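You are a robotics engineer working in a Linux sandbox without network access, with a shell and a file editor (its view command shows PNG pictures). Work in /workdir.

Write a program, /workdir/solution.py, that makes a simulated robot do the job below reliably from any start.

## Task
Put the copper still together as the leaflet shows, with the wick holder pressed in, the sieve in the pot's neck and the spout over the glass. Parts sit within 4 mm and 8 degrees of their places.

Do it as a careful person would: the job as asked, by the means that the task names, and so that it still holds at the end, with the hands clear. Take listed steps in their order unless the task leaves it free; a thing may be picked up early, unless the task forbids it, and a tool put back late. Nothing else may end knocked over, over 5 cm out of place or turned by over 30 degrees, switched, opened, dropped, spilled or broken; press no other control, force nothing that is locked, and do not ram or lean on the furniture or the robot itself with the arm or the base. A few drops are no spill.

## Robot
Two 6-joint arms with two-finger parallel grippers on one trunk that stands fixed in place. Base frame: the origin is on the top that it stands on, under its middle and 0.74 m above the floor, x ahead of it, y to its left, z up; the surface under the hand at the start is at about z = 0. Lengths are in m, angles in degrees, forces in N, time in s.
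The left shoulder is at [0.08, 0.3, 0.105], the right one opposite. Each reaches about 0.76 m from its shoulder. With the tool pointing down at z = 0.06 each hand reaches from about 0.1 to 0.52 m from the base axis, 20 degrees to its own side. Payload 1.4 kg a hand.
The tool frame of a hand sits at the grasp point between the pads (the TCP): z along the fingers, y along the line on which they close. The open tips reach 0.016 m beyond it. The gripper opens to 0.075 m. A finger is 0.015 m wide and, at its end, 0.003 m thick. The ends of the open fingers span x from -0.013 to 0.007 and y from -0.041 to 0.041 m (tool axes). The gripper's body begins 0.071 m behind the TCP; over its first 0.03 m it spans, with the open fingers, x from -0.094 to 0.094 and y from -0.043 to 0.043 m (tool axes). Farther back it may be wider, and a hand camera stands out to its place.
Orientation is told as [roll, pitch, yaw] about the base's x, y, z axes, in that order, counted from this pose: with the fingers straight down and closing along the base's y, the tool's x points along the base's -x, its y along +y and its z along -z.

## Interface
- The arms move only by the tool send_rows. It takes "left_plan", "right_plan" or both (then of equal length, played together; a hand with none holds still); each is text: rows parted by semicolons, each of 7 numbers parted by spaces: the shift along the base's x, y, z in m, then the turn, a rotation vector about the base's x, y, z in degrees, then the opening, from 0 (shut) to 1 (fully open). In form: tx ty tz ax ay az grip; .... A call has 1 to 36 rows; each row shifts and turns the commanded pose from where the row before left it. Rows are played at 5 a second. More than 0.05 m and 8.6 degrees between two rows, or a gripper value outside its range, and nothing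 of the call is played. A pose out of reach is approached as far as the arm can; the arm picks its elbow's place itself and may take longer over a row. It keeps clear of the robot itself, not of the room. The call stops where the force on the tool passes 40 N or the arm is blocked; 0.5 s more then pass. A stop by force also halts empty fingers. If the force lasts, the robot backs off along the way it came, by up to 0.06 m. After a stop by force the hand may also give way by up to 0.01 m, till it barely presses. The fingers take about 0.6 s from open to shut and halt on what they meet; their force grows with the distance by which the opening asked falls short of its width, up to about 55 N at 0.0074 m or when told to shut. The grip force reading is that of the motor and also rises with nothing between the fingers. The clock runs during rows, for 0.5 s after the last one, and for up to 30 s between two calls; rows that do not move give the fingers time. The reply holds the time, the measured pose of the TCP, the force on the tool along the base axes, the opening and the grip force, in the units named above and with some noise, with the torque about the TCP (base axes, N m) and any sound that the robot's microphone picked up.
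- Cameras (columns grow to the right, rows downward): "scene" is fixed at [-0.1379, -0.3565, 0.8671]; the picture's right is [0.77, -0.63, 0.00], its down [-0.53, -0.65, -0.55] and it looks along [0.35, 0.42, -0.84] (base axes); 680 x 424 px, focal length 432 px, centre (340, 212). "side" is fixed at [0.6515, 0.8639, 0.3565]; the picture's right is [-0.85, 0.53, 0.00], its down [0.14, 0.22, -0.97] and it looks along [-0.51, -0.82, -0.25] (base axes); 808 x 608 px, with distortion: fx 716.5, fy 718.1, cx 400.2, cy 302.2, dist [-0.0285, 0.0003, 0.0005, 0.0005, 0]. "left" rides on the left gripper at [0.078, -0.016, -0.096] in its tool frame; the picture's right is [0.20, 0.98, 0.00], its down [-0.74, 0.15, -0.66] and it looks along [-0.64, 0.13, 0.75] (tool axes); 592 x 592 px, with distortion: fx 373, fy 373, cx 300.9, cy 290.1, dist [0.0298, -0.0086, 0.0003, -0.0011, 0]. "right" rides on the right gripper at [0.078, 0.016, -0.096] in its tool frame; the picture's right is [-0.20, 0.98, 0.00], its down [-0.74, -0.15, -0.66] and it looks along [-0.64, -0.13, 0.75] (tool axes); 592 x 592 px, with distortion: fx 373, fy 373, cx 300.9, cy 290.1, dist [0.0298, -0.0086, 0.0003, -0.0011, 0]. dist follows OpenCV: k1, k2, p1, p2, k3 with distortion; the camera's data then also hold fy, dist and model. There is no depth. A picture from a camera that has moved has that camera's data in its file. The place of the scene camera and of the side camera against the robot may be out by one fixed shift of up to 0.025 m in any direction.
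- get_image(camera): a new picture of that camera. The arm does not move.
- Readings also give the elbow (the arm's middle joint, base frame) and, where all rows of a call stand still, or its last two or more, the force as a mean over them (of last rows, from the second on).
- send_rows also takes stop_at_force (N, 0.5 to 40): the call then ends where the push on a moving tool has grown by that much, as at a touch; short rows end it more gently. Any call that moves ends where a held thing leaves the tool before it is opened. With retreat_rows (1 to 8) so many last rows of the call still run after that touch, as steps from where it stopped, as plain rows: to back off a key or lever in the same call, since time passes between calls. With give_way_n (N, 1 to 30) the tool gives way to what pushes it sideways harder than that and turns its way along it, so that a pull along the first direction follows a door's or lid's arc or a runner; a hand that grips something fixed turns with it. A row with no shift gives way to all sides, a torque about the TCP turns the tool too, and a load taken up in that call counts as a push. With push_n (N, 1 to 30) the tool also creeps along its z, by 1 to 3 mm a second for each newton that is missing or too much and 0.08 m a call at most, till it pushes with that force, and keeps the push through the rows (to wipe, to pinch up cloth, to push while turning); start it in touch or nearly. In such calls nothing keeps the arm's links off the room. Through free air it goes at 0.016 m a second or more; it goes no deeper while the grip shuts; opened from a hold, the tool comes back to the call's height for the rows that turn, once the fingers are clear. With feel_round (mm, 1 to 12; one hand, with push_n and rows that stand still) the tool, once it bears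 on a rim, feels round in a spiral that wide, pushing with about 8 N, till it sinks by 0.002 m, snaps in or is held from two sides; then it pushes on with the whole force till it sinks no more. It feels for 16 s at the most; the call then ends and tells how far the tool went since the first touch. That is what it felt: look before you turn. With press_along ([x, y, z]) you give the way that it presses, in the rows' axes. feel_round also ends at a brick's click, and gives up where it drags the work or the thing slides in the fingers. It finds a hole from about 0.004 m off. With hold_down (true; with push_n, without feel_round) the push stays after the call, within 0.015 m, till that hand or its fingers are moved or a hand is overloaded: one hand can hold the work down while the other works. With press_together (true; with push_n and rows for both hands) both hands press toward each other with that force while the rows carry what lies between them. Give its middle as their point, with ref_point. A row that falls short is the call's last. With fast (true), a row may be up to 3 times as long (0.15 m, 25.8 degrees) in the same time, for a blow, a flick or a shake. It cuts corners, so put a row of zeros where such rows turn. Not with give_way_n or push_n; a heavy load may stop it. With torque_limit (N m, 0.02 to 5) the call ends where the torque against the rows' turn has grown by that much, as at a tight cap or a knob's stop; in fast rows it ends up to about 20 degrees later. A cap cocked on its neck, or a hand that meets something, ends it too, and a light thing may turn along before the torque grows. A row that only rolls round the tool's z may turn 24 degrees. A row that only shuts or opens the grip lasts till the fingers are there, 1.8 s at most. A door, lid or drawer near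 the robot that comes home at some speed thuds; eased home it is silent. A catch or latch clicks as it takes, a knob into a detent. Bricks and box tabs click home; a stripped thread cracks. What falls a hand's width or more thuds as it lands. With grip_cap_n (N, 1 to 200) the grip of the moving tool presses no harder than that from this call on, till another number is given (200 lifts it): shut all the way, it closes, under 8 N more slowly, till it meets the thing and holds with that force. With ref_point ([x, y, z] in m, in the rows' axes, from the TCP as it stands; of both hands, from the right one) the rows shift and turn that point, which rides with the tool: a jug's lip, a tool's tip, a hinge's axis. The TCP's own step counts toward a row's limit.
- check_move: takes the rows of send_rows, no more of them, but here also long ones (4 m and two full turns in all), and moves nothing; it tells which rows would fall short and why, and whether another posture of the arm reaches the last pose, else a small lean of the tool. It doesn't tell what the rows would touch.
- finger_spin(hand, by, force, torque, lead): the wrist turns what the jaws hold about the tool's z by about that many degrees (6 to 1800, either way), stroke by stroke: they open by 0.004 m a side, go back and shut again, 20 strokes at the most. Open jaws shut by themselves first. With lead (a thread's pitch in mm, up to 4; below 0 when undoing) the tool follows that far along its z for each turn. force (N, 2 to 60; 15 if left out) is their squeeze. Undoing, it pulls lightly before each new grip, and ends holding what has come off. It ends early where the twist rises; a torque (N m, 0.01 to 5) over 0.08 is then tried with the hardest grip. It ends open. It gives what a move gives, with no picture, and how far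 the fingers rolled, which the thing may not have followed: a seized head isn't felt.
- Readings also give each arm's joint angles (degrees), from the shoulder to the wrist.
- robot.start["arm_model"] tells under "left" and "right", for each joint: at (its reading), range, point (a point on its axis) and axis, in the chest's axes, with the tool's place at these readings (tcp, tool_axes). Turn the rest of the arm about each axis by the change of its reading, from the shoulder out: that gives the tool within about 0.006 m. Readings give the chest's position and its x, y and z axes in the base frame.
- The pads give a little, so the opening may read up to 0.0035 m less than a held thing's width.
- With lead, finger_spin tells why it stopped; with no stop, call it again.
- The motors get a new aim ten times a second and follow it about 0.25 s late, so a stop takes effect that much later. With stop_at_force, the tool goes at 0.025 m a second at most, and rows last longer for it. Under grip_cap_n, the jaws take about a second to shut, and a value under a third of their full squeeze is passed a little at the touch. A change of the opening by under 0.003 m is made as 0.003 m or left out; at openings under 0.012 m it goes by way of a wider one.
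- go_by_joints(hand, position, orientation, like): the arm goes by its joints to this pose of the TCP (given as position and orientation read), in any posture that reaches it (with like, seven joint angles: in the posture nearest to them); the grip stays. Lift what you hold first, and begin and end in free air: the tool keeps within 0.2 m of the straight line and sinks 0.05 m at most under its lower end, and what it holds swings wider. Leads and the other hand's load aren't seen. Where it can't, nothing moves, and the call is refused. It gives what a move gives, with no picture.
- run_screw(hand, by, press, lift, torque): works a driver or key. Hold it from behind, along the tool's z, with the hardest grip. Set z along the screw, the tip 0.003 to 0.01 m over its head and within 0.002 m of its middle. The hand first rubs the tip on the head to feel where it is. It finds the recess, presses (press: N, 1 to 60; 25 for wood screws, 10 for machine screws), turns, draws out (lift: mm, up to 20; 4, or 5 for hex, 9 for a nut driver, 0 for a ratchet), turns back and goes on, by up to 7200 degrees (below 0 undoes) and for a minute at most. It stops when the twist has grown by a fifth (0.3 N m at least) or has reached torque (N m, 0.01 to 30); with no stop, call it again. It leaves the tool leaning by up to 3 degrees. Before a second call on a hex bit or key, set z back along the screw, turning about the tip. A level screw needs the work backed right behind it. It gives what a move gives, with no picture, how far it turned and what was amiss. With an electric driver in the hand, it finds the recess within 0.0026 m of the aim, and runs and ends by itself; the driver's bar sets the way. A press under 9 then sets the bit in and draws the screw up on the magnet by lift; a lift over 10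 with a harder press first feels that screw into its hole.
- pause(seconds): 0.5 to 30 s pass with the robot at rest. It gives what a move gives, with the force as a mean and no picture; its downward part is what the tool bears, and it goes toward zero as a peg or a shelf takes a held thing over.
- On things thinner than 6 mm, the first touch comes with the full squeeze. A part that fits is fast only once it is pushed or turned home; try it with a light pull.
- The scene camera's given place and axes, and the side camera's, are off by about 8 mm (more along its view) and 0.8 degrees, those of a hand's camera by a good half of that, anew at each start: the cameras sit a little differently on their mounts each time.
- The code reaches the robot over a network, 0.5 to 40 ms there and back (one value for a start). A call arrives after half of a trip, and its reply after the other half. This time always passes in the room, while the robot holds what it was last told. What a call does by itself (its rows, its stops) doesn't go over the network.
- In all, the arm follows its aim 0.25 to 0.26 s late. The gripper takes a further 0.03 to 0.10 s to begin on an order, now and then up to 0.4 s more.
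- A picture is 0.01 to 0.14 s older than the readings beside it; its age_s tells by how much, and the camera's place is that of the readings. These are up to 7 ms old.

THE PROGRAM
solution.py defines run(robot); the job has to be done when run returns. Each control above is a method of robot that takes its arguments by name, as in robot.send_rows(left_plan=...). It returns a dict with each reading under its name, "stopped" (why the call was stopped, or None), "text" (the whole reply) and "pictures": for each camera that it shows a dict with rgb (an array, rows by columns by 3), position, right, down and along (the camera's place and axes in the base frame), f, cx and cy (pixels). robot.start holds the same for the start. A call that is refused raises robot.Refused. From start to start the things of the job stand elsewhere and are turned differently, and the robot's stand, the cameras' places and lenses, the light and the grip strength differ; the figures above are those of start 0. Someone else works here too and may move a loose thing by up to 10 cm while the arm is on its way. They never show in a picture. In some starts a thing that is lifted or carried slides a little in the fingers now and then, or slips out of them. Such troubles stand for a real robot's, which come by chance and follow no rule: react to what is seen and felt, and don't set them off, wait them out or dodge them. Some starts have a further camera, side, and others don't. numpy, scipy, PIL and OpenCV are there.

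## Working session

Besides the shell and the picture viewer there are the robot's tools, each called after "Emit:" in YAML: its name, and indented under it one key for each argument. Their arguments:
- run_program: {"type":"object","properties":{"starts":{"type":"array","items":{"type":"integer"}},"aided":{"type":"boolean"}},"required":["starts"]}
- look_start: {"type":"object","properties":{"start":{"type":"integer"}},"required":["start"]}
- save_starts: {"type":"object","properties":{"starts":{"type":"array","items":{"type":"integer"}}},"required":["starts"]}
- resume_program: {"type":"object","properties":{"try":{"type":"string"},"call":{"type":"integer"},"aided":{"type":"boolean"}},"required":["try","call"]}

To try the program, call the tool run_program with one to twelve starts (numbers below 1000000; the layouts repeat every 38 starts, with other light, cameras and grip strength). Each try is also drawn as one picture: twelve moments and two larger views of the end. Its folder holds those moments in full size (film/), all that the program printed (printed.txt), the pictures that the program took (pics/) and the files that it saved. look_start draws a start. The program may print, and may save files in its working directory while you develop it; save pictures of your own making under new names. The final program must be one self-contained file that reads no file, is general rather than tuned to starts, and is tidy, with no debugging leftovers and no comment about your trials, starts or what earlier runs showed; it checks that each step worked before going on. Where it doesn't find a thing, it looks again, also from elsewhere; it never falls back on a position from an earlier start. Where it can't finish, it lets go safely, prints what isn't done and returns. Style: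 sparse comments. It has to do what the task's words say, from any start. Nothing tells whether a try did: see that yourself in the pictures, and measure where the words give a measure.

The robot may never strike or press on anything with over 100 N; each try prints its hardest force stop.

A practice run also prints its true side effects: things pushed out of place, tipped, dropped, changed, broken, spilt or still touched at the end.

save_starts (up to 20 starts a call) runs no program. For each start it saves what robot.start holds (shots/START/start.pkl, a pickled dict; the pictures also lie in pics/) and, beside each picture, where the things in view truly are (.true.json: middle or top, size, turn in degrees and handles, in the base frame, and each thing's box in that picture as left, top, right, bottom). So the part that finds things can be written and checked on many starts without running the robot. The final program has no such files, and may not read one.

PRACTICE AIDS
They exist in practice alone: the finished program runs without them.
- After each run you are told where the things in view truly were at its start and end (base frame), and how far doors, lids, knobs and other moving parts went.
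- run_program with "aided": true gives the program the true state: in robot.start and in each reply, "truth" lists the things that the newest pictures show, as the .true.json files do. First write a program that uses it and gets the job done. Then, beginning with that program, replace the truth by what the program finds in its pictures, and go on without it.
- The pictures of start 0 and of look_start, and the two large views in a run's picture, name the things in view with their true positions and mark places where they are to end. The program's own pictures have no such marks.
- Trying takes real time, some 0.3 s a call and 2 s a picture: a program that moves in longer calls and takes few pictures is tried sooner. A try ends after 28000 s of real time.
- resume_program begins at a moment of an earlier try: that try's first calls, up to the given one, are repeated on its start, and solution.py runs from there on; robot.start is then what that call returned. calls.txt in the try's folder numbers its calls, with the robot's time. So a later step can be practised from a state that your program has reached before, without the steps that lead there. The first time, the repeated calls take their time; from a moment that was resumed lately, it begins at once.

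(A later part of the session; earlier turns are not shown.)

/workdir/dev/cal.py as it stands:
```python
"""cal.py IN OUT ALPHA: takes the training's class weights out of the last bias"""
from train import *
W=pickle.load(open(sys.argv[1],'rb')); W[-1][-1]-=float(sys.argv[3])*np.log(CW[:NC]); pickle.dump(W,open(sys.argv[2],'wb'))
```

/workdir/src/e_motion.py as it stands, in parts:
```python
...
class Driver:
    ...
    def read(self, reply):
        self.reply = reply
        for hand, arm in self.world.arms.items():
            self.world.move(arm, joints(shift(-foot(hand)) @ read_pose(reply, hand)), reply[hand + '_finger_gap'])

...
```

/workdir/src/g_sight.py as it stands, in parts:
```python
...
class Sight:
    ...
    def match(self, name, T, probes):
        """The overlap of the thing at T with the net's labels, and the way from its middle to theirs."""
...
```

```bash
cd /workdir/dev; cp ../data/w.pkl ../data/w496.pkl; cat ev2.py | head -40; ls -la ../data/*.pkl | grep -v fit; ls ../data/*.log ../tmp/*.log 2>/dev/null; python3 rv.py 048_start268 60,61,62,63,64,65 both; grep -n "" ../runs/048_start268/printed.txt | sed -n 1,5p | cut -c1-200
```

```text
"""ev2.py GLOB W...: overlap of the nets' labels with the true ones"""
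import os,sys; os.environ['OPENBLAS_NUM_THREADS']='1'
from still import *
import pickle,glob
cv2.setNumThreads(1)
D=[d for f in sorted(glob.glob('/workdir/data/'+sys.argv[1])) for d in pickle.load(open(f,'rb'))][::3]
own=np.r_[OWNER,np.full(256-len(OWNER),-2)]
for wf in sys.argv[2:]:
    W=pickle.load(open('/workdir/data/'+wf,'rb')); R={n:[] for n in SHAPES}
    for d in D:
        rgb=cv2.imdecode(d['jpg'],1)[:,:,::-1]; lab=own[cv2.imdecode(d['png'],0)[::2,::2]]
        p=segment(np.ascontiguousarray(rgb),W)@OWNED; ok=lab!=-2
        for k,n in enumerate(SHAPES):
            m=lab==k
            if m.sum()>100: q=p[...,k]*ok; R[n].append((q*m).sum()/np.maximum(q,m).sum())
    print(wf,len(D),' '.join('%s %.2f/%.2f'%(n[:4],np.mean(r),np.percentile(r,10)) for n,r in R.items()),flush=True)
-rw-r--r-- 1 agent agent 13716479 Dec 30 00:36 ../data/boot.pkl
-rw-r--r-- 1 agent agent  1195490 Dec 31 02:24 ../data/ema.pkl
-rw-r--r-- 1 agent agent  9015530 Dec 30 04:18 ../data/j022_start39.pkl
-rw-r--r-- 1 agent agent 14605597 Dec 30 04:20 ../data/j022_start41.pkl
-rw-r--r-- 1 agent agent  8327879 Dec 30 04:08 ../data/j023_start114.pkl
-rw-r--r-- 1 agent agent  3816970 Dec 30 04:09 ../data/j023_start116.pkl
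-rw-r--r-- 1 agent agent 11062325 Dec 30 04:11 ../data/j023_start121.pkl
-rw-r--r-- 1 agent agent 10162222 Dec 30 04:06 ../data/j023_start124.pkl
-rw-r--r-- 1 agent agent  9029668 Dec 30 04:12 ../data/j023_start126.pkl
-rw-r--r-- 1 agent agent  8185891 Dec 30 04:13 ../data/j023_start131.pkl
-rw-r--r-- 1 agent agent  7960335 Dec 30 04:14 ../data/j023_start134.pkl
-rw-r--r-- 1 agent agent  7228433 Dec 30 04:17 ../data/j023_start148.pkl
-rw-r--r-- 1 agent agent 10262317 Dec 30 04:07 ../data/j023_start149.pkl
-rw-r--r-- 1 agent agent 10525766 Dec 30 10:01 ../data/j025_start191.pkl
-rw-r--r-- 1 agent agent 17766772 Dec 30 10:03 ../data/j025_start193.pkl
-rw-r--r-- 1 agent agent 13302234 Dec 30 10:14 ../data/j025_start194.pkl
-rw-r--r-- 1 agent agent 19138703 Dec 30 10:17 ../data/j025_start196.pkl
-rw-r--r-- 1 agent agent 16831324 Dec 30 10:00 ../data/j025_start197.pkl
-rw-r--r-- 1 agent agent 15279976 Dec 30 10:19 ../data/j025_start199.pkl
-rw-r--r-- 1 agent agent 17445753 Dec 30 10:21 ../data/j025_start201.pkl
-rw-r--r-- 1 agent agent  8420545 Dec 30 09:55 ../data/j027_start204.pkl
-rw-r--r-- 1 agent agent  6428087 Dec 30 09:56 ../data/j027_start205.pkl
-rw-r--r-- 1 agent agent  7807162 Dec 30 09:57 ../data/j027_start206.pkl
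-rw-r--r-- 1 agent agent  9729733 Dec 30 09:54 ../data/j027_start207.pkl
-rw-r--r-- 1 agent agent  9256880 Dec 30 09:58 ../data/j027_start208.pkl
-rw-r--r-- 1 agent agent 10300877 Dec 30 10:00 ../data/j027_start209.pkl
-rw-r--r-- 1 agent agent  9318084 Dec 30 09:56 ../data/j027_start210.pkl
-rw-r--r-- 1 agent agent  9570453 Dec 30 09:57 ../data/j027_start211.pkl
-rw-r--r-- 1 agent agent  9278679 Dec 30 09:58 ../data/j027_start213.pkl
-rw-r--r-- 1 agent agent 19475268 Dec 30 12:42 ../data/j028_start214.pkl
-rw-r--r-- 1 agent agent 16718541 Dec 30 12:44 ../data/j028_start215.pkl
-rw-r--r-- 1 agent agent 21338114 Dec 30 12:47 ../data/j028_start216.pkl
-rw-r--r-- 1 agent agent 13108622 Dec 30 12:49 ../data/j028_start217.pkl
-rw-r--r-- 1 agent agent 12256217 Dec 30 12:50 ../data/j028_start218.pkl
-rw-r--r-- 1 agent agent 10416279 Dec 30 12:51 ../data/j028_start219.pkl
-rw-r--r-- 1 agent agent 14496221 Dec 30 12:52 ../data/j028_start220.pkl
-rw-r--r-- 1 agent agent 29623791 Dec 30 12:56 ../data/j028_start221.pkl
-rw-r--r-- 1 agent agent 12015763 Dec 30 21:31 ../data/j033_start222.pkl
-rw-r--r-- 1 agent agent 10339415 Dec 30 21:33 ../data/j033_start223.pkl
-rw-r--r-- 1 agent agent 10966527 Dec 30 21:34 ../data/j033_start224.pkl
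-rw-r--r-- 1 agent agent 25655023 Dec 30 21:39 ../data/j033_start225.pkl
-rw-r--r-- 1 agent agent 11692500 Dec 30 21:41 ../data/j033_start226.pkl
-rw-r--r-- 1 agent agent 14105859 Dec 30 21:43 ../data/j033_start227.pkl
-rw-r--r-- 1 agent agent 10588429 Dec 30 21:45 ../data/j033_start228.pkl
-rw-r--r-- 1 agent agent 10051599 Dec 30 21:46 ../data/j033_start229.pkl
-rw-r--r-- 1 agent agent 18251548 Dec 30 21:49 ../data/j034_start225.pkl
-rw-r--r-- 1 agent agent 22176260 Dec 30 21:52 ../data/j034_start226.pkl
-rw-r--r-- 1 agent agent 25323816 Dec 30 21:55 ../data/j034_start230.pkl
-rw-r--r-- 1 agent agent 11397223 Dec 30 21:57 ../data/j034_start231.pkl
-rw-r--r-- 1 agent agent 20499563 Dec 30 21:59 ../data/j034_start232.pkl
-rw-r--r-- 1 agent agent 10290824 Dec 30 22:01 ../data/j034_start233.pkl
-rw-r--r-- 1 agent agent 11665891 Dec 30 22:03 ../data/j034_start234.pkl
-rw-r--r-- 1 agent agent 10175691 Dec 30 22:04 ../data/j034_start235.pkl
-rw-r--r-- 1 agent agent 12022205 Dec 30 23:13 ../data/j040_start240.pkl
-rw-r--r-- 1 agent agent  9476238 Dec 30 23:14 ../data/j040_start242.pkl
-rw-r--r-- 1 agent agent 13948264 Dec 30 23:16 ../data/j040_start244.pkl
-rw-r--r-- 1 agent agent 12330721 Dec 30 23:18 ../data/j040_start248.pkl
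-rw-r--r-- 1 agent agent 11002197 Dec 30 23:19 ../data/j040_start249.pkl
-rw-r--r-- 1 agent agent 10310053 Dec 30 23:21 ../data/j040_start250.pkl
-rw-r--r-- 1 agent agent 11490741 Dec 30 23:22 ../data/j040_start251.pkl
-rw-r--r-- 1 agent agent  9534753 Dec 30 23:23 ../data/j040_start252.pkl
-rw-r--r-- 1 agent agent    92510 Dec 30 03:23 ../data/poses.pkl
-rw-r--r-- 1 agent agent  3464233 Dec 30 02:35 ../data/s38.pkl
-rw-r--r-- 1 agent agent  3451688 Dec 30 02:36 ../data/s39.pkl
-rw-r--r-- 1 agent agent  3329484 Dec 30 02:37 ../data/s40.pkl
-rw-r--r-- 1 agent agent  3148493 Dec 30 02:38 ../data/s41.pkl
-rw-r--r-- 1 agent agent  3180686 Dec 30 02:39 ../data/s42.pkl
-rw-r--r-- 1 agent agent  3047741 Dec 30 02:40 ../data/s43.pkl
-rw-r--r-- 1 agent agent  3439550 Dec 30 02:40 ../data/s44.pkl
-rw-r--r-- 1 agent agent  3409576 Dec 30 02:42 ../data/s45.pkl
-rw-r--r-- 1 agent agent  3488018 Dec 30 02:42 ../data/s46.pkl
-rw-r--r-- 1 agent agent  2918133 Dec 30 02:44 ../data/s47.pkl
-rw-r--r-- 1 agent agent  3170464 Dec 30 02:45 ../data/s48.pkl
-rw-r--r-- 1 agent agent  3706818 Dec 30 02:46 ../data/s49.pkl
-rw-r--r-- 1 agent agent  3169473 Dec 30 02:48 ../data/s52.pkl
-rw-r--r-- 1 agent agent  3269239 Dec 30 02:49 ../data/s53.pkl
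-rw-r--r-- 1 agent agent  3209526 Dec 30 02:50 ../data/s54.pkl
-rw-r--r-- 1 agent agent  3073842 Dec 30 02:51 ../data/s55.pkl
-rw-r--r-- 1 agent agent  3373336 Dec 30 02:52 ../data/s56.pkl
-rw-r--r-- 1 agent agent  3431745 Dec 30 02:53 ../data/s57.pkl
-rw-r--r-- 1 agent agent  3242248 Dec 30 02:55 ../data/s58.pkl
-rw-r--r-- 1 agent agent  3489003 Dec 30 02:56 ../data/s59.pkl
-rw-r--r-- 1 agent agent  3471748 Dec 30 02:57 ../data/s60.pkl
-rw-r--r-- 1 agent agent  3073536 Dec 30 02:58 ../data/s61.pkl
-rw-r--r-- 1 agent agent  3202770 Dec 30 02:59 ../data/s62.pkl
-rw-r--r-- 1 agent agent  3318021 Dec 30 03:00 ../data/s63.pkl
-rw-r--r-- 1 agent agent  3308501 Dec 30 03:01 ../data/s64.pkl
-rw-r--r-- 1 agent agent  3493910 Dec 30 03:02 ../data/s65.pkl
-rw-r--r-- 1 agent agent  2863884 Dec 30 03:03 ../data/s66.pkl
-rw-r--r-- 1 agent agent  3545812 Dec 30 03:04 ../data/s67.pkl
-rw-r--r-- 1 agent agent  3338403 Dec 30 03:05 ../data/s68.pkl
-rw-r--r-- 1 agent agent  3499628 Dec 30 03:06 ../data/s69.pkl
-rw-r--r-- 1 agent agent  3724476 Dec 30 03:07 ../data/s70.pkl
-rw-r--r-- 1 agent agent  3272871 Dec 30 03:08 ../data/s71.pkl
-rw-r--r-- 1 agent agent  3425194 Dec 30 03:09 ../data/s72.pkl
-rw-r--r-- 1 agent agent  3025073 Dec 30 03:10 ../data/s73.pkl
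-rw-r--r-- 1 agent agent  3129751 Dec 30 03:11 ../data/s74.pkl
-rw-r--r-- 1 agent agent  3600415 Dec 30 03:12 ../data/s75.pkl
-rw-r--r-- 1 agent agent  1195490 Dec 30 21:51 ../data/w.pkl
-rw-r--r-- 1 agent agent   654722 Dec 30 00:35 ../data/w0.pkl
-rw-r--r-- 1 agent agent   654722 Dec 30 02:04 ../data/w1.pkl
-rw-r--r-- 1 agent agent   654722 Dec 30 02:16 ../data/w2.pkl
-rw-r--r-- 1 agent agent   654722 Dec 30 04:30 ../data/w3.pkl
-rw-r--r-- 1 agent agent  1195490 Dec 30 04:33 ../data/w3g.pkl
-rw-r--r-- 1 agent agent  1195490 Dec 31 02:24 ../data/w496.pkl
-rw-r--r-- 1 agent agent  1195490 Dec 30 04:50 ../data/w4a.pkl
-rw-r--r-- 1 agent agent  1195490 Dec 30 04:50 ../data/w4b.pkl
-rw-r--r-- 1 agent agent  1195490 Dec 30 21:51 ../data/w5_233k.pkl
-rw-r--r-- 1 agent agent  1195490 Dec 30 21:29 ../data/w_new.pkl
../tmp/cal.log
../tmp/ea.log
../tmp/eb.log
../tmp/f1.log
../tmp/h0.log
../tmp/h1.log
../tmp/jl.log
../tmp/k1.log
../tmp/kl.log
../tmp/l1.log
../tmp/l2.log
../tmp/lab1.log
../tmp/lab2.log
../tmp/t3.log
../tmp/t4a.log
../tmp/t4b.log
../tmp/train1.log
../tmp/train2.log
1:t 352 calls 205 pics 64 cpu 50 MB 403 todo ['pot', 'sieve', 'column']Traceback (most recent call last):
  File "/workdir/dev/rv.py", line 20, in <module>
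    l,w,s=load(d,k,'before' if mode=='redo' else 'after'); sc=3 if zoom else 1
          ~~~~^^^^^^^^^^^^^^^^^^^^^^^^^^^^^^^^^^^^^^^^^^^
  File "/workdir/dev/rv.py", line 8, in load
    l=pickle.load(open(d+'/looks/%03d.pkl'%k,'rb')); F=files(d); n=len(glob.glob(d+'/looks/*')); f=F[k-1+max(0,len(F)-n)]
                  ~~~~^^^^^^^^^^^^^^^^^^^^^^^^^^^^
FileNotFoundError: [Errno 2] No such file or directory: '/workdir/runs/048_start268/looks/065.pkl'
```

```bash
cd /workdir/dev; python3 rv.py 048_start268 60,61,62,63,64 both; ls ../runs/048_start268; tail -5 ../tmp/h0.log; cat wrap.py
```

```text
calls.txt
end.pkl
film
film.png
log.txt
looks
pics
printed.txt
snaps
solution.py
trace.txt
620730 0.4514
624730 0.4511
628706 0.4470
632703 0.4409
636716 0.4408
"""Development only: runs the job with a log, snapshots and errors against the truth."""
import os; os.environ.setdefault('OPENBLAS_NUM_THREADS','1')
from truth import *
import still,pickle,time,traceback,functools,resource,glob,builtins
cv2.setNumThreads(1)
np.set_printoptions(precision=1,suppress=True,linewidth=250)
LOG=[None]
def log(*a):
    LOG[0]=LOG[0] or open('log.txt','a')
    builtins.print(*a,file=LOG[0],flush=True)
def say(*a): log('!!',*a)
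still.print=say
class Spy:
    def __init__(s,robot): s.r=robot; s.start=robot.start; s.Refused=robot.Refused; s.n=0; s.pics=0; s.truth=robot.start.get('truth'); s.t=0; s.known={}
    def __getattr__(s,k):
        f=getattr(s.r,k)
        def call(**kw):
            s.n+=1; r=f(**kw)
            if k=='get_image': s.pics+=1; s.truth=r.get('truth'); s.shot=r['pictures'][kw['camera']]; s.known.update({NAMES[t['name']]:t for t in s.truth or [] if t['name'] in NAMES})
            else:
                s.t=r.get('t',s.t)
                for h in SIDE:
                    if h+'_plan' in kw:
                        with open('trace.txt','a') as fo: builtins.print(s.n,h[0],kw[h+'_plan'].count(';')+1,'cmd',np.array([x.split() for x in kw[h+'_plan'].split(';')],float)[:,:6].sum(0)*[1e3,1e3,1e3,1,1,1],'at',np.array(r[h+'_position'])*1e3,np.array(r[h+'_orientation']),'F',np.array(r[h+'_contact_force']),'gap %.1f'%(r[h+'_finger_gap']*1e3),file=fo)
                if r.get('stopped'): log('   STOP',r['stopped'])
                if 'out of reach' in r['text']: log('   REACH',[l for l in r['text'].split('\n') if 'reach' in l][0][:300],[(np.array(r[h+'_joint angles'])).round().tolist() for h in SIDE])
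                extra=[l for l in r['text'].split('\n') if 'sound' in l or 'heard' in l]
                if extra: log('   SOUND',extra)
            return r
        return call
def mid(n): return np.array([{'pail':.013,'pipe':.065}.get(n,0),0,(SHAPES[n].high[2])/2])
def errors(w,truth,names):
    out=[]
    for t in truth or []:
        n=NAMES.get(t['name'])
        if n in names and n in w.poses and n!='leaflet':
            T=w.where(n); out.append('%s%s/%.1f(%.1f)'%(n[:4],(1e3*(apply(T,mid(n))-t['centre'])).round(1),tilt(T)/DEG,t['tilt']))
    return ' '.join(out)
class Logged(Job):
    focus=None
    def __getstate__(s): return {k:v for k,v in s.__dict__.items() if k not in('robot','reply')}
    def look(s,arm,*a,**k):
        w=s.world; before=pickle.dumps(w); t=time.process_time(); known=set(w.poses)
        super().look(arm,*a,**k); m=s.matches; r=s.robot
        os.makedirs('looks',exist_ok=True)
        pickle.dump(dict(before=before,after=pickle.dumps(w),hand=arm.hand,done=list(s.done),truth=r.truth,call=r.n,shot={k:v for k,v in r.shot.items() if k!='rgb'}),open('looks/%03d.pkl'%r.pics,'wb'))
        names=[s.focus,SEATS[s.focus][0]] if s.focus else list(set(w.poses)-known)
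        log('  pic',r.pics,'c%d'%r.n,arm.hand[0],'%.1fs'%(time.process_time()-t),' '.join('%s:%.2f/%d'%(n[:4],m[n].score,m[n].area) for n in m if n in names or (m[n].score<.5 and m[n].area>100)),'|',errors(w,r.truth,names))
        return m
    def advance(s,name,*a):
        s.focus=name; os.makedirs('snaps',exist_ok=True); pickle.dump(s,open('snaps/%04d_%s.pkl'%(s.robot.n,name),'wb'))
        log('ADVANCE',name,'call',s.robot.n,'t %.0f'%s.robot.t,'cpu %.0f'%time.process_time()); return super().advance(name,*a)
def traced(name):
    f=getattr(Job,name)
    def g(s,*a,**k):
        log(' ',name,*[x if isinstance(x,str) else x.hand if isinstance(x,Arm) else '' for x in a]); return f(s,*a,**k)
    setattr(Logged,name,g)
_forget=World.forget
def forgot(w,name):
    log('  FORGET',name); _forget(w,name)
World.forget=forgot
_knocked=Sight.knocked
def knocked(s,name,old):
    f=_knocked(s,name,old)
    if f: log('  KNOCKED',name,'%.2f -> %.2f'%(old.score,f.match.score),1e3*offset(s.world.where(name),f.pose)[:3])
    return f
Sight.knocked=knocked
for n in('try_seat','seek_spout','pick','lay','insert','release','inspect','press','drop'):
    if hasattr(Job,n): traced(n)
_plan=still.next_move
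def planned(world,name,*a):
    t=time.process_time(); m=_plan(world,name,*a)
    log('  plan',m.name,m.arm.hand,'w %.0f gap %.0f d %.0f'%(m.width*1e3,m.gap*1e3,m.depth*1e3),'lay' if m.lay_by else 'seat','lean',None if m.take is None else round(180-tilt(m.take)/DEG),round(180-tilt(m.leave)/DEG),'%.1fs'%(time.process_time()-t)); return m
still.next_move=planned
def finish(job):
    w=job.world; pickle.dump(job,open('end.pkl','wb'))
    print('t %.0f calls %d pics %d cpu %.0f MB %d'%(job.robot.t,job.robot.n,job.robot.pics,time.process_time(),resource.getrusage(0).ru_maxrss/1e3),'todo',[n for n in PARTS if n not in job.done][:3])
def align(w,tr):
    n=[k for k in tr if k in w.poses and k!='leaflet']; A=np.array([apply(w.where(k),mid(k)) for k in n]); B=np.array([tr[k]['centre'] for k in n])
    R=Rotation.align_vectors((B-B.mean(0))*[1,1,0],(A-A.mean(0))*[1,1,0])[0]; E=R.apply(A-A.mean(0))-(B-B.mean(0))
    return ' '.join('%s %.0f/%.0f'%(k[:4],1e3*norm(e),tilt(w.where(k))/DEG-tr[k]['tilt']) for k,e in zip(n,E) if norm(e)>.0025 or abs(tilt(w.where(k))/DEG-tr[k]['tilt'])>5)
def survey(robot):
    spy=Spy(robot); job=Logged(spy)
    try:
        for arm in job.world.arms.values(): job.glide(arm,[DEG*np.array([0,15,70,70,0,0]),REST])
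        job.find(FIXTURES,list(SHAPES))
    except Exception: log(traceback.format_exc()); print(traceback.format_exc()[-300:])
    print('off:',align(job.world,spy.known),'weak',{k:round(v,2) for k,v in job.world.proof.items() if v<.55}); finish(job)
def run(robot,snap=None):
    spy=Spy(robot)
    if snap:
        job=pickle.load(open(snap,'rb')); job.robot=spy; job.reply=robot.start
    else: job=Logged(spy)
    try: job.work()
    except Exception: log(traceback.format_exc()); print(traceback.format_exc()[-400:])
    finish(job)
```

View /workdir/tmp/a.jpg

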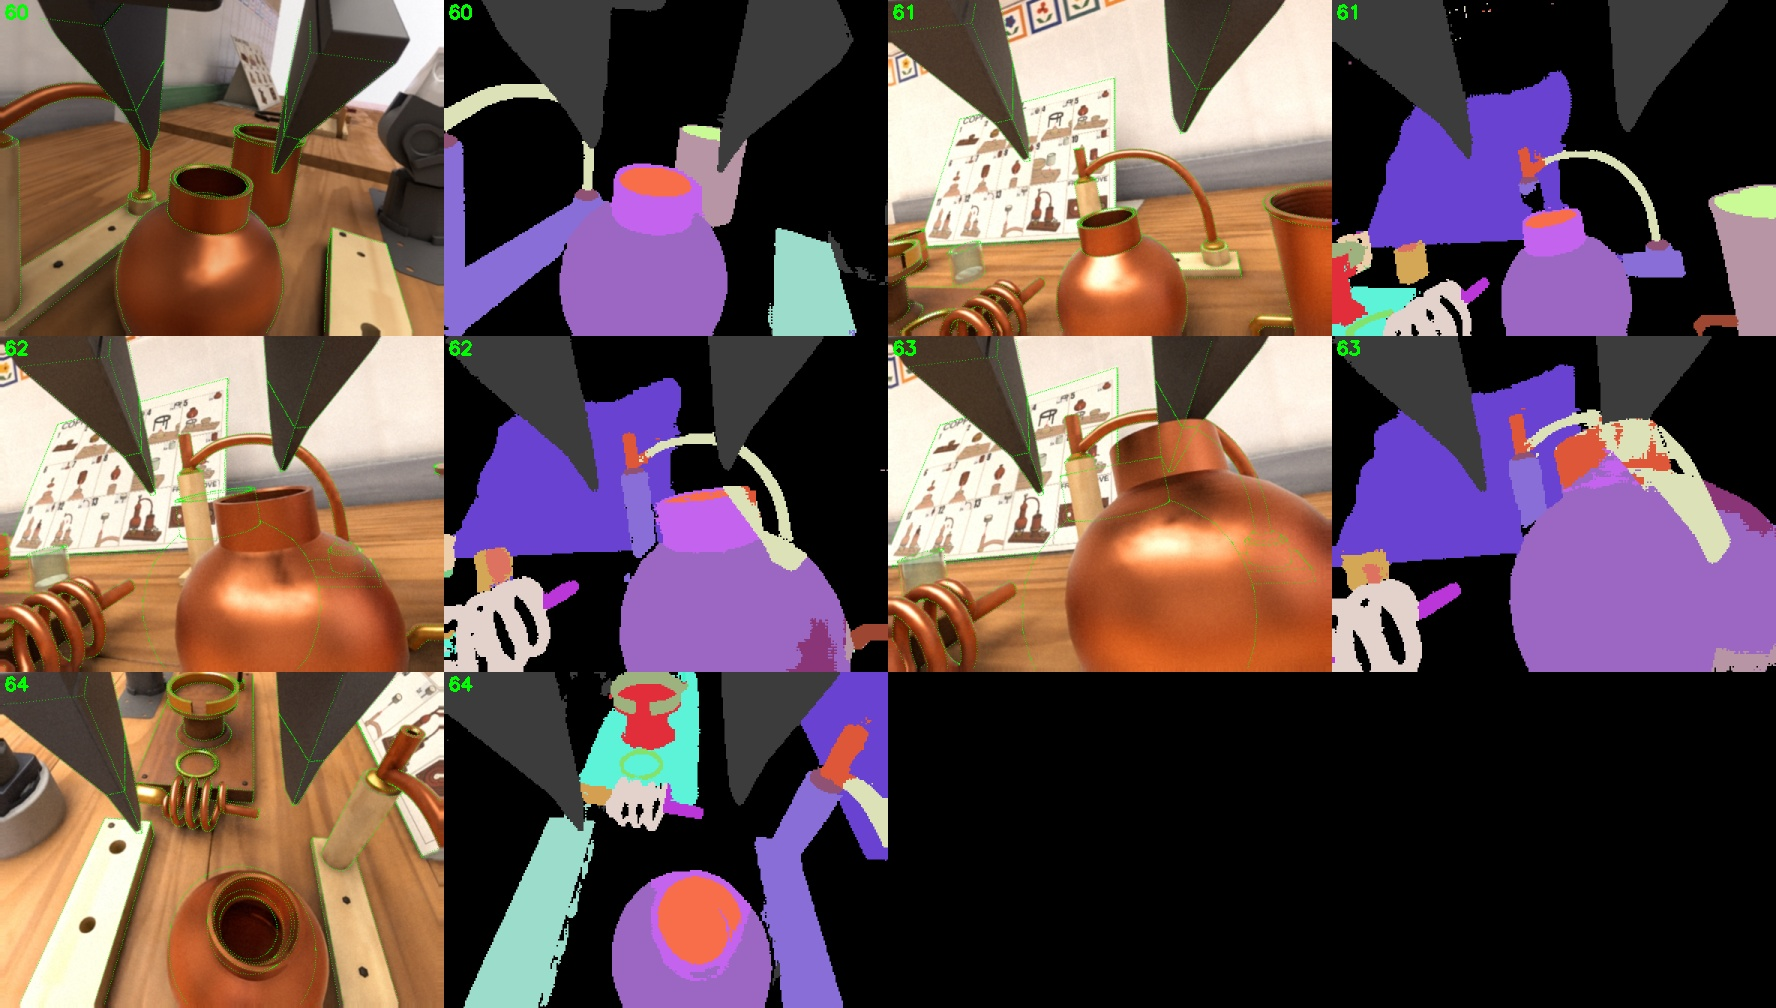

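```bash
cd /workdir; grep -n "pic 5[6-9]\|pic 6\|pick\|plan\|!!" runs/048_start268/log.txt | sed -n 1,200p | tail -50 | cut -c1-250 | uniq -c -f1 | head -40
```

```text
      1 40:  plan wick right w 22 gap 36 d 11 lay lean 17 15 4.7s
      1 41:  pick wick 
      1 47:  plan wick right w 22 gap 36 d 0 lay lean None 15 4.5s
      1 53:  plan wick right w 22 gap 36 d 11 seat lean 2 60 0.2s
      1 54:  pick wick 
      1 60:  plan wick right w 22 gap 36 d 0 seat lean None 61 0.1s
      1 75:  plan trivet left w 10 gap 24 d 3 seat lean 8 8 0.1s
      1 76:  pick trivet 
      1 82:  plan trivet left w 12 gap 26 d 0 seat lean None 8 0.0s
      1 91:  plan pot left w 48 gap 62 d 6 lay lean 37 38 0.2s
      1 92:  pick pot 
      1 93:  pic 56 c161 l 0.2s pot:0.93/39402 | triv[ 1.3 -1.  -0.1]/0.1(0.0) pot[-0.2 -0.6 -0. ]/0.0(0.0)
      1 94:  pic 57 c164 l 0.2s pot:0.92/57491 | triv[ 1.3 -1.  -0.1]/0.1(0.0) pot[ 0.  -0.9 -0. ]/0.0(0.0)
      1 95:  pic 58 c172 l 0.2s pot:0.93/62064 | triv[ 1.3 -1.  -0.1]/0.1(0.0) pot[-0.5 -0.6  0.2]/0.9(1.0)
      1 97:  plan pot left w 48 gap 62 d 0 lay lean None 37 0.2s
      1 99:  pic 59 c177 l 0.6s pot:0.93/61918 | triv[ 1.3 -1.  -0.1]/0.1(0.0) pot[ 0.7 -3.6 -0.4]/1.5(2.0)
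      1 101:  pic 60 c182 l 0.4s pot:0.95/40508 | triv[ 1.4 -1.  -0.1]/0.1(0.0) pot[ 0.8 -3.6 -0.8]/0.3(0.0)
      1 103:  plan pot right w 48 gap 62 d 6 seat lean 52 52 0.1s
      1 104:  pick pot 
      1 105:  pic 61 c185 r 0.8s colu:0.39/937 triv:0.00/0 pot:0.97/23261 | triv[ 1.4 -1.  -0.1]/0.1(0.0) pot[ 0.3 -2.  -0. ]/0.2(0.0)
      1 106:  pic 62 c187 r 0.7s boar:0.11/8341 pipe:0.46/4656 triv:0.00/0 pot:0.51/46346 pail:0.37/1389 | triv[ 1.4 -1.  -0.1]/0.1(0.0) pot[22.3 32.  -0. ]/0.2(0.0)
      1 107:  pic 63 c191 r 0.7s boar:0.08/3532 pipe:0.25/6443 triv:0.00/0 pot:0.54/73067 | triv[ 1.4 -1.  -0.1]/0.1(0.0) pot[ 9.3 27.  -8. ]/0.2(15.0)
      1 108:!! the fingers missed the pot
      1 110:  pic 64 c203 r 0.7s triv:0.55/76 pot:0.75/31356 | triv[ 1.4 -1.  -0.1]/0.1(0.0) pot[ -1.8   6.6 -11.8]/5.9(0.0)
     24 111:!! no way to bring the pot to its place
      1 158:!! gave up on the pot
      1 159:!! not in place: pot, sieve, column, dome, glass, pail, coil, pipe, thermometer
```

```bash
cd /workdir/dev; cat > ps.py <<'E'
import glob,re,sys,numpy as np
from collections import defaultdict
S=defaultdict(list)
for d in sorted(glob.glob('/workdir/runs/04[0-9]_*')+glob.glob('/workdir/runs/03[3-9]_*')):
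    try: L=open(d+'/log.txt').read().split('\n')
    except: continue
    for i,l in enumerate(L):
        m=re.match(r'\s+pick (\w+)',l)
        if not m: continue
        n=m[1]; row=[]; end=''
        for l2 in L[i+1:]:
            if l2.startswith('  pic '):
                s=re.search(r' %s:([\d.]+)/(\d+)'%n[:4],l2); row.append((float(s[1]),int(s[2])) if s else None)
            elif l2.startswith('ADV') or l2.startswith('!!'): end=l2 if l2[0]=='!' else ''; break
        S[n].append((d[-12:],row,end))
for n,R in S.items():
    sc=np.array([[x[0] if x else 0 for x in r[-3:]] for d,r,e in R if len(r)>=3 and not e])
    print(n,len(sc),'p0',sc.min(0),'p5',np.percentile(sc,5,axis=0).round(2),'p50',np.median(sc,0))
    for d,r,e in R:
        if e or min([x[0] if x else 0 for x in r])<.65: print('    ',d,r,e)
E
python3 ps.py
```

```text
burner 41 p0 [0.81 0.74 0.79] p5 [0.87 0.88 0.84] p50 [0.91 0.92 0.92]
     033_start228 [(0.92, 5830), (0.9, 13861)] !! the burner lies elsewhere
     033_start228 [(0.9, 5764)] !! the burner lies elsewhere
     033_start228 [(0.88, 6965)] !! the left arm was stopped: out of reach
     034_start234 [(0.89, 5607), (0.9, 14941)] !! the burner lies elsewhere
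wick 71 p0 [0.   0.   0.58] p5 [0.61 0.55 0.64] p50 [0.79 0.78 0.8 ]
     033_start222 [(0.61, 1305), (0.76, 2257), (0.64, 3384), (0.66, 3317)] 
     033_start222 [(0.54, 1337)] !! the left arm was stopped: out of reach
     033_start226 [(0.64, 1217), (0.62, 2028), (0.68, 2989), (0.58, 2980)] 
     033_start226 [(0.81, 2187), (0.17, 326), (0.84, 2877)] 
     033_start228 [(0.62, 1509), (0.79, 2412), (0.78, 3524), (0.83, 3409)] 
     034_start226 [(0.67, 1209), (0.6, 2162), (0.54, 3083), (0.63, 3202)] 
     034_start230 [(0.64, 1327), (0.79, 2187), (0.7, 3136), (0.79, 3508)] 
     034_start232 [(0.01, 802), (0.0, 597), (0.03, 1686), (0.81, 3288)] 
     034_start235 [(0.66, 1338), (0.24, 2181), (0.8, 3046), (0.81, 2971)] 
     040_start249 [(0.72, 1374), (0.79, 2429), (0.69, 3570), (0.63, 3637)] 
     040_start251 [(0.74, 2321)] !! the wick lies elsewhere
     040_start252 [(0.71, 1274), (0.76, 1835), (0.53, 2091), (0.06, 555), (0.28, 934), (0.82, 2182)] !! the wick is not held well
     042_start253 [(0.74, 1339), (0.79, 2372), (0.0, 0), (0.72, 3152)] 
     042_start254 [(0.64, 2142), (0.67, 2685)] !! the wick lies elsewhere
     042_start254 [(0.63, 1299), (0.78, 2076), (0.73, 2985), (0.69, 2889)] 
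     042_start256 [(0.63, 1622), (0.72, 2699), (0.57, 3659), (0.61, 4299)] 
     042_start259 [(0.48, 1406), (0.6, 2381), (0.74, 3207), (0.79, 3356)] 
     042_start260 [(0.69, 1453)] !! the left arm was stopped: out of reach
     048_start266 [(0.75, 2058), (0.56, 2746), (0.72, 2916)] 
trivet 42 p0 [0.58 0.59 0.66] p5 [0.79 0.8  0.76] p50 [0.88 0.88 0.88]
     033_start229 [(0.91, 11915), (0.8, 30197)] !! the trivet lies elsewhere
     033_start229 [(0.79, 17556)] !! the trivet lies elsewhere
     033_start229 [(0.91, 16928)] !! the trivet lies elsewhere
     034_start225 [(0.4, 5427), (0.38, 10519), (0.37, 14059), (0.38, 14677), (0.41, 14381), (0.35, 9475)] !! the trivet is not held well
     034_start225 [(0.0, 7400)] !! the trivet has gone
     034_start225 [(0.58, 17676), (0.59, 24137), (0.66, 22612)] 
     042_start259 [(0.91, 11659), (0.88, 8146)] !! the trivet lies elsewhere
     042_start259 [(0.85, 10061)] !! the trivet lies elsewhere
pot 43 p0 [0.47 0.5  0.56] p5 [0.86 0.71 0.81] p50 [0.96 0.96 0.95]
     042_start253 [(0.47, 26292), (0.6, 33043), (0.63, 29909)] 
     042_start256 [(0.97, 22241), (0.96, 40448), (0.96, 61137)] !! the pot has slipped out of the hand
     048_start262 [(0.67, 13747)] !! the pot lies elsewhere
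     048_start262 [(0.68, 27290), (0.64, 40198), (0.6, 57847)] !! the fingers missed the pot
     048_start262 [(0.69, 11741), (0.56, 8708), (0.0, 99), (0.19, 6710), (0.21, 7614), (0.3, 8650)] !! the pot is not held well
     048_start262 [(0.69, 11643)] !! the pot lies elsewhere
     048_start262 [(0.69, 23389), (0.71, 41750), (0.65, 63786)] !! the fingers missed the pot
     048_start262 [(0.6, 14142)] !! the pot lies elsewhere
     048_start262 [(0.66, 17100), (0.63, 21893), (0.5, 27395), (0.56, 28803)] 
     048_start268 [(0.97, 23261), (0.51, 46346), (0.54, 73067)] !! the fingers missed the pot
sieve 45 p0 [0.66 0.36 0.71] p5 [0.84 0.85 0.78] p50 [0.9  0.9  0.89]
     033_start222 [(0.33, 7021), (0.41, 6364), (0.86, 3264), (0.88, 4640), (0.86, 6068), (0.88, 7207)] 
     034_start230 [] !! the right arm was stopped: out of reach
     034_start232 [(0.93, 4599), (0.84, 2582)] !! the sieve lies elsewhere
     042_start253 [] !! no free way for the right arm
     042_start253 [] !! no free way for the right arm
     042_start253 [] !! no free way for the right arm
     042_start253 [] !! no free way for the right arm
     042_start253 [] !! no free way for the right arm
     042_start253 [] !! no free way for the right arm
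     042_start253 [] !! no free way for the right arm
     042_start253 [] !! no free way for the right arm
     042_start253 [] !! no free way for the right arm
     042_start253 [] !! no free way for the right arm
     042_start253 [] !! no free way for the right arm
     042_start253 [] !! no free way for the right arm
     042_start253 [] !! no free way for the right arm
     042_start253 [] !! no free way for the right arm
     042_start253 [] !! no free way for the right arm
     042_start253 [] !! no free way for the right arm
     042_start253 [] !! no free way for the right arm
     042_start253 [] !! no free way for the right arm
     042_start253 [] !! no free way for the right arm
     042_start253 [] !! no free way for the right arm
     042_start253 [] !! no free way for the right arm
     042_start253 [] !! no free way for the right arm
     042_start253 [] !! no free way for the right arm
     042_start253 [] !! no free way for the right arm
     048_start261 [(0.86, 2665), (0.66, 2145), (0.36, 1025), (0.82, 7116)] 
column 41 p0 [0. 0. 0.] p5 [0.91 0.85 0.83] p50 [0.93 0.92 0.92]
     034_start225 [(0.94, 9983), (0.9, 9702)] !! the column lies elsewhere
     034_start225 [None, None, None, None] 
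dome 41 p0 [0.04 0.59 0.79] p5 [0.87 0.75 0.88] p50 [0.93 0.88 0.92]
     034_start230 [(0.76, 22425)] !! the dome lies elsewhere
     034_start230 [(0.03, 6735)] !! the dome has gone
     034_start230 [(0.05, 7008)] !! the dome has gone
     034_start230 [(0.56, 12999)] !! the dome lies elsewhere
     034_start230 [(0.04, 6762)] !! the dome has gone
     034_start230 [(0.03, 7127)] !! the dome has gone
     034_start230 [(0.06, 7653)] !! the dome has gone
     034_start230 [(0.06, 6708)] !! the dome has gone
     034_start230 [(0.04, 7234)] !! the dome has gone
     034_start230 [(0.39, 7540), (0.04, 11078), (0.59, 14314), (0.79, 23308)] 
     040_start244 [(0.6, 14637)] !! the dome lies elsewhere
     048_start266 [(0.95, 20398), (0.86, 29237)] !! the left arm was stopped: out of reach
glass 38 p0 [0.74 0.54 0.57] p5 [0.82 0.76 0.79] p50 [0.87 0.87 0.87]
     034_start234 [(0.88, 6112), (0.88, 10638), (0.82, 12172)] !! the glass lies elsewhere
     034_start234 [(0.88, 5975)] !! the glass lies elsewhere
     040_start242 [(0.82, 6310), (0.83, 9740), (0.74, 14834), (0.54, 15111), (0.57, 14864)] 
     040_start244 [(0.83, 6585), (0.82, 7122)] !! the glass lies elsewhere
     040_start244 [(0.82, 5052)] !! the glass lies elsewhere
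     042_start260 [(0.87, 7534)] !! the glass lies elsewhere
pail 54 p0 [0. 0. 0.] p5 [0.86 0.85 0.85] p50 [0.94  0.945 0.935]
     040_start250 [(0.92, 29486)] !! the pail lies elsewhere
     042_start256 [None, None, None, None] 
     048_start261 [(0.08, 26337)] !! the pail has gone
coil 70 p0 [0. 0. 0.] p5 [0.6  0.53 0.6 ] p50 [0.77 0.74 0.72]
     033_start225 [(0.56, 4992), (0.65, 8403), (0.58, 10375), (0.64, 17545)] 
     033_start225 [(0.57, 4884), (0.54, 8486), (0.47, 10870), (0.68, 17700)] 
     033_start225 [(0.49, 7034)] !! the coil lies elsewhere
     033_start225 [(0.56, 5335), (0.63, 7454), (0.53, 10334), (0.63, 19301)] 
     033_start225 [(0.43, 7907), (0.45, 11442), (0.23, 14466), (0.5, 20918), (0.5, 20723)] 
     033_start225 [(0.77, 7567)] !! the coil lies elsewhere
     033_start225 [(0.55, 7631)] !! the coil lies elsewhere
     033_start225 [(0.57, 5114), (0.61, 7675), (0.55, 10484), (0.64, 16771)] 
     033_start225 [(0.6, 6536), (0.63, 7720), (0.58, 10738), (0.62, 16488)] 
     033_start225 [(0.61, 5603), (0.65, 8200), (0.54, 10313), (0.57, 16366)] 
     033_start225 [(0.6, 5690), (0.63, 8228), (0.58, 9882), (0.61, 17955)] 
     033_start225 [(0.57, 5349), (0.63, 8101), (0.57, 10515), (0.63, 17699)] 
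     033_start225 [(0.57, 5727), (0.62, 8199), (0.55, 10212), (0.61, 16356)] 
     033_start225 [(0.59, 5305), (0.66, 7642), (0.54, 10836), (0.6, 16331)] 
     033_start225 [(0.59, 4535), (0.64, 7879), (0.61, 10060), (0.66, 17913)] 
     033_start225 [(0.59, 4768), (0.59, 7831), (0.6, 10490), (0.62, 17636)] 
     033_start225 [(0.59, 4068), (0.59, 8625), (0.52, 11169), (0.6, 14851)] !! gave up on the coil
     033_start227 [(0.63, 4530), (0.68, 7533), (0.58, 10158), (0.66, 15399)] 
     040_start248 [None, None, None, None] 
     048_start267 [(0.61, 4620), (0.62, 7487), (0.64, 8677), (0.66, 14596)] 
pipe 50 p0 [0. 0. 0.] p5 [0.22 0.21 0.2 ] p50 [0.81 0.81 0.78]
     033_start224 [None, None, None, None] 
     033_start224 [(0.7, 4360)] !! the pipe lies elsewhere
     033_start226 [(0.79, 5435), (0.78, 11358), (0.64, 20292), (0.6, 24768)] 
     033_start228 [(0.74, 8427), (0.75, 12768), (0.67, 25169), (0.53, 32732), (0.5, 32622)] 
     040_start244 [None, None, None, None] 
     040_start249 [(0.8, 10345), (0.45, 11011), (0.49, 11544), (0.49, 17540), (0.47, 20567), (0.44, 19238)] 
     048_start262 [None, None, None, None] 
thermometer 50 p0 [0. 0. 0.] p5 [0.45 0.5  0.55] p50 [0.72  0.665 0.69 ]
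     033_start222 [(0.79, 1665), (0.81, 2755), (0.43, 2754), (0.57, 3381)] 
     033_start223 [(0.78, 1713), (0.67, 2882), (0.65, 3254), (0.62, 3422)] 
     033_start227 [(0.76, 2395), (0.78, 2721), (0.55, 3506), (0.69, 3676)] 
     033_start228 [(0.7, 2573), (0.71, 2723), (0.61, 3855), (0.58, 4018)] 
     034_start226 [(0.6, 1773), (0.66, 2276), (0.73, 3905), (0.77, 4387)] 
     034_start226 [(0.47, 2351), (0.51, 3658), (0.16, 4598), (0.13, 5165), (0.12, 4693), (0.39, 3518)] !! the thermometer is not held well
     034_start226 [(0.72, 2646), (0.68, 3677), (0.6, 4965), (0.32, 4974), (0.31, 5089), (0.77, 3669)] !! the thermometer is not held well
     034_start226 [(0.37, 2499), (0.37, 3737), (0.48, 4830), (0.31, 5266), (0.31, 5050), (0.7, 3611)] !! the thermometer is not held well
     034_start226 [(0.75, 3052), (0.75, 3586), (0.67, 4973), (0.32, 5064), (0.35, 4938), (0.75, 3691)] !! the thermometer is not held well
     034_start226 [(0.77, 2918), (0.35, 3545), (0.78, 5213), (0.55, 5504)] 
     034_start226 [(0.47, 1743), (0.71, 2597), (0.75, 3936), (0.78, 4155)] 
     034_start230 [(0.63, 1630), (0.75, 3176), (0.81, 4746), (0.78, 5259)] 
     034_start231 [(0.6, 2689), (0.42, 3877), (0.53, 3708), (0.56, 3655)] 
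     034_start232 [(0.75, 2262), (0.64, 3238), (0.72, 4661), (0.76, 4397)] 
     034_start233 [(0.68, 2067), (0.68, 3193), (0.64, 4124), (0.63, 4241)] 
     034_start234 [(0.77, 1719), (0.62, 2513), (0.48, 3316), (0.69, 3614)] 
     034_start235 [(0.67, 3355), (0.64, 4138), (0.59, 4303)] 
     034_start235 [(0.4, 1713), (0.67, 2409), (0.72, 3717), (0.66, 4226)] 
     034_start235 [(0.61, 1648), (0.62, 2384), (0.62, 3978), (0.72, 3877)] 
     040_start240 [(0.39, 1348), (0.51, 2504), (0.49, 3686), (0.53, 3577), (0.57, 3414)] 
     040_start240 [(0.35, 1357), (0.61, 2564), (0.68, 4041), (0.71, 4428)] 
     040_start244 [None, None, None, None] 
     040_start248 [(0.77, 2067), (0.76, 3332), (0.58, 4065), (0.36, 4088), (0.38, 4479), (0.68, 3164)] !! the thermometer is not held well
     040_start250 [(0.76, 1733), (0.69, 2485), (0.3, 3452), (0.14, 3371), (0.22, 3189), (0.67, 2595)] !! the thermometer is not held well
     040_start250 [(0.73, 1778), (0.76, 2603), (0.68, 3374), (0.61, 3503)] 
     040_start251 [(0.74, 1747), (0.74, 2720), (0.64, 3268), (0.71, 3460)] 
     040_start252 [(0.69, 2064), (0.7, 2663), (0.63, 3235), (0.74, 3943)] 
     042_start254 [(0.68, 1859), (0.64, 2410), (0.61, 3259), (0.72, 3288)] 
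     042_start256 [(0.74, 2179), (0.74, 3490), (0.61, 4444), (0.72, 4640)] 
     042_start257 [(0.73, 2780), (0.57, 3948), (0.65, 4173)] 
     042_start258 [(0.75, 3290), (0.61, 4321), (0.53, 4031), (0.52, 4363)] 
     042_start259 [(0.79, 1809), (0.79, 2856), (0.61, 3558), (0.6, 4086)] 
     042_start259 [(0.61, 1673), (0.54, 2556), (0.56, 4092), (0.62, 4167)] 
     042_start260 [(0.82, 1948), (0.86, 3122), (0.66, 3555), (0.59, 4393)] 
     048_start261 [(0.79, 1888), (0.76, 2859), (0.54, 3461), (0.38, 3935), (0.45, 4003), (0.72, 2760)] !! the thermometer is not held well
     048_start261 [(0.73, 1853), (0.67, 2757), (0.64, 3836), (0.63, 3849)] 
     048_start262 [(0.79, 3056), (0.78, 3756)] !! the right arm was stopped: out of reach
     048_start263 [(0.78, 2142)] !! the thermometer lies elsewhere
     048_start265 [(0.75, 2197), (0.75, 2541), (0.64, 3080), (0.62, 3387)] 
     048_start266 [(0.77, 1984), (0.62, 3080), (0.62, 3896), (0.67, 3970)] 
     048_start267 [(0.83, 1811), (0.79, 2721), (0.64, 3200), (0.53, 3336), (0.57, 3320)] 
```

```bash
cd /workdir/dev; ls -la ../data/ema.pkl; tail -2 ../tmp/h0.log ../tmp/h1.log; python3 cal.py ../data/ema.pkl ../data/w640.pkl 0.7; ls ../data | grep '^k'; timeout 500 python3 ev2.py 'j040*' w496.pkl w640.pkl
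```

```text
-rw-r--r-- 1 agent agent 1195490 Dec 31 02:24 ../data/ema.pkl
w496.pkl 372 boar 0.87/0.72 leaf 0.88/0.72 burn 0.79/0.62 wick 0.76/0.61 triv 0.68/0.40 pot 0.78/0.38 siev 0.85/0.74 colu 0.78/0.49 dome 0.76/0.35 glas 0.81/0.68 pail 0.74/0.25 coil 0.64/0.44 pipe 0.72/0.55 ther 0.61/0.29
w640.pkl 372 boar 0.90/0.80 leaf 0.90/0.78 burn 0.83/0.71 wick 0.81/0.68 triv 0.73/0.53 pot 0.85/0.58 siev 0.87/0.78 colu 0.84/0.67 dome 0.83/0.58 glas 0.85/0.73 pail 0.82/0.56 coil 0.69/0.54 pipe 0.76/0.61 ther 0.70/0.55tail: option used in invalid context -- 2
```

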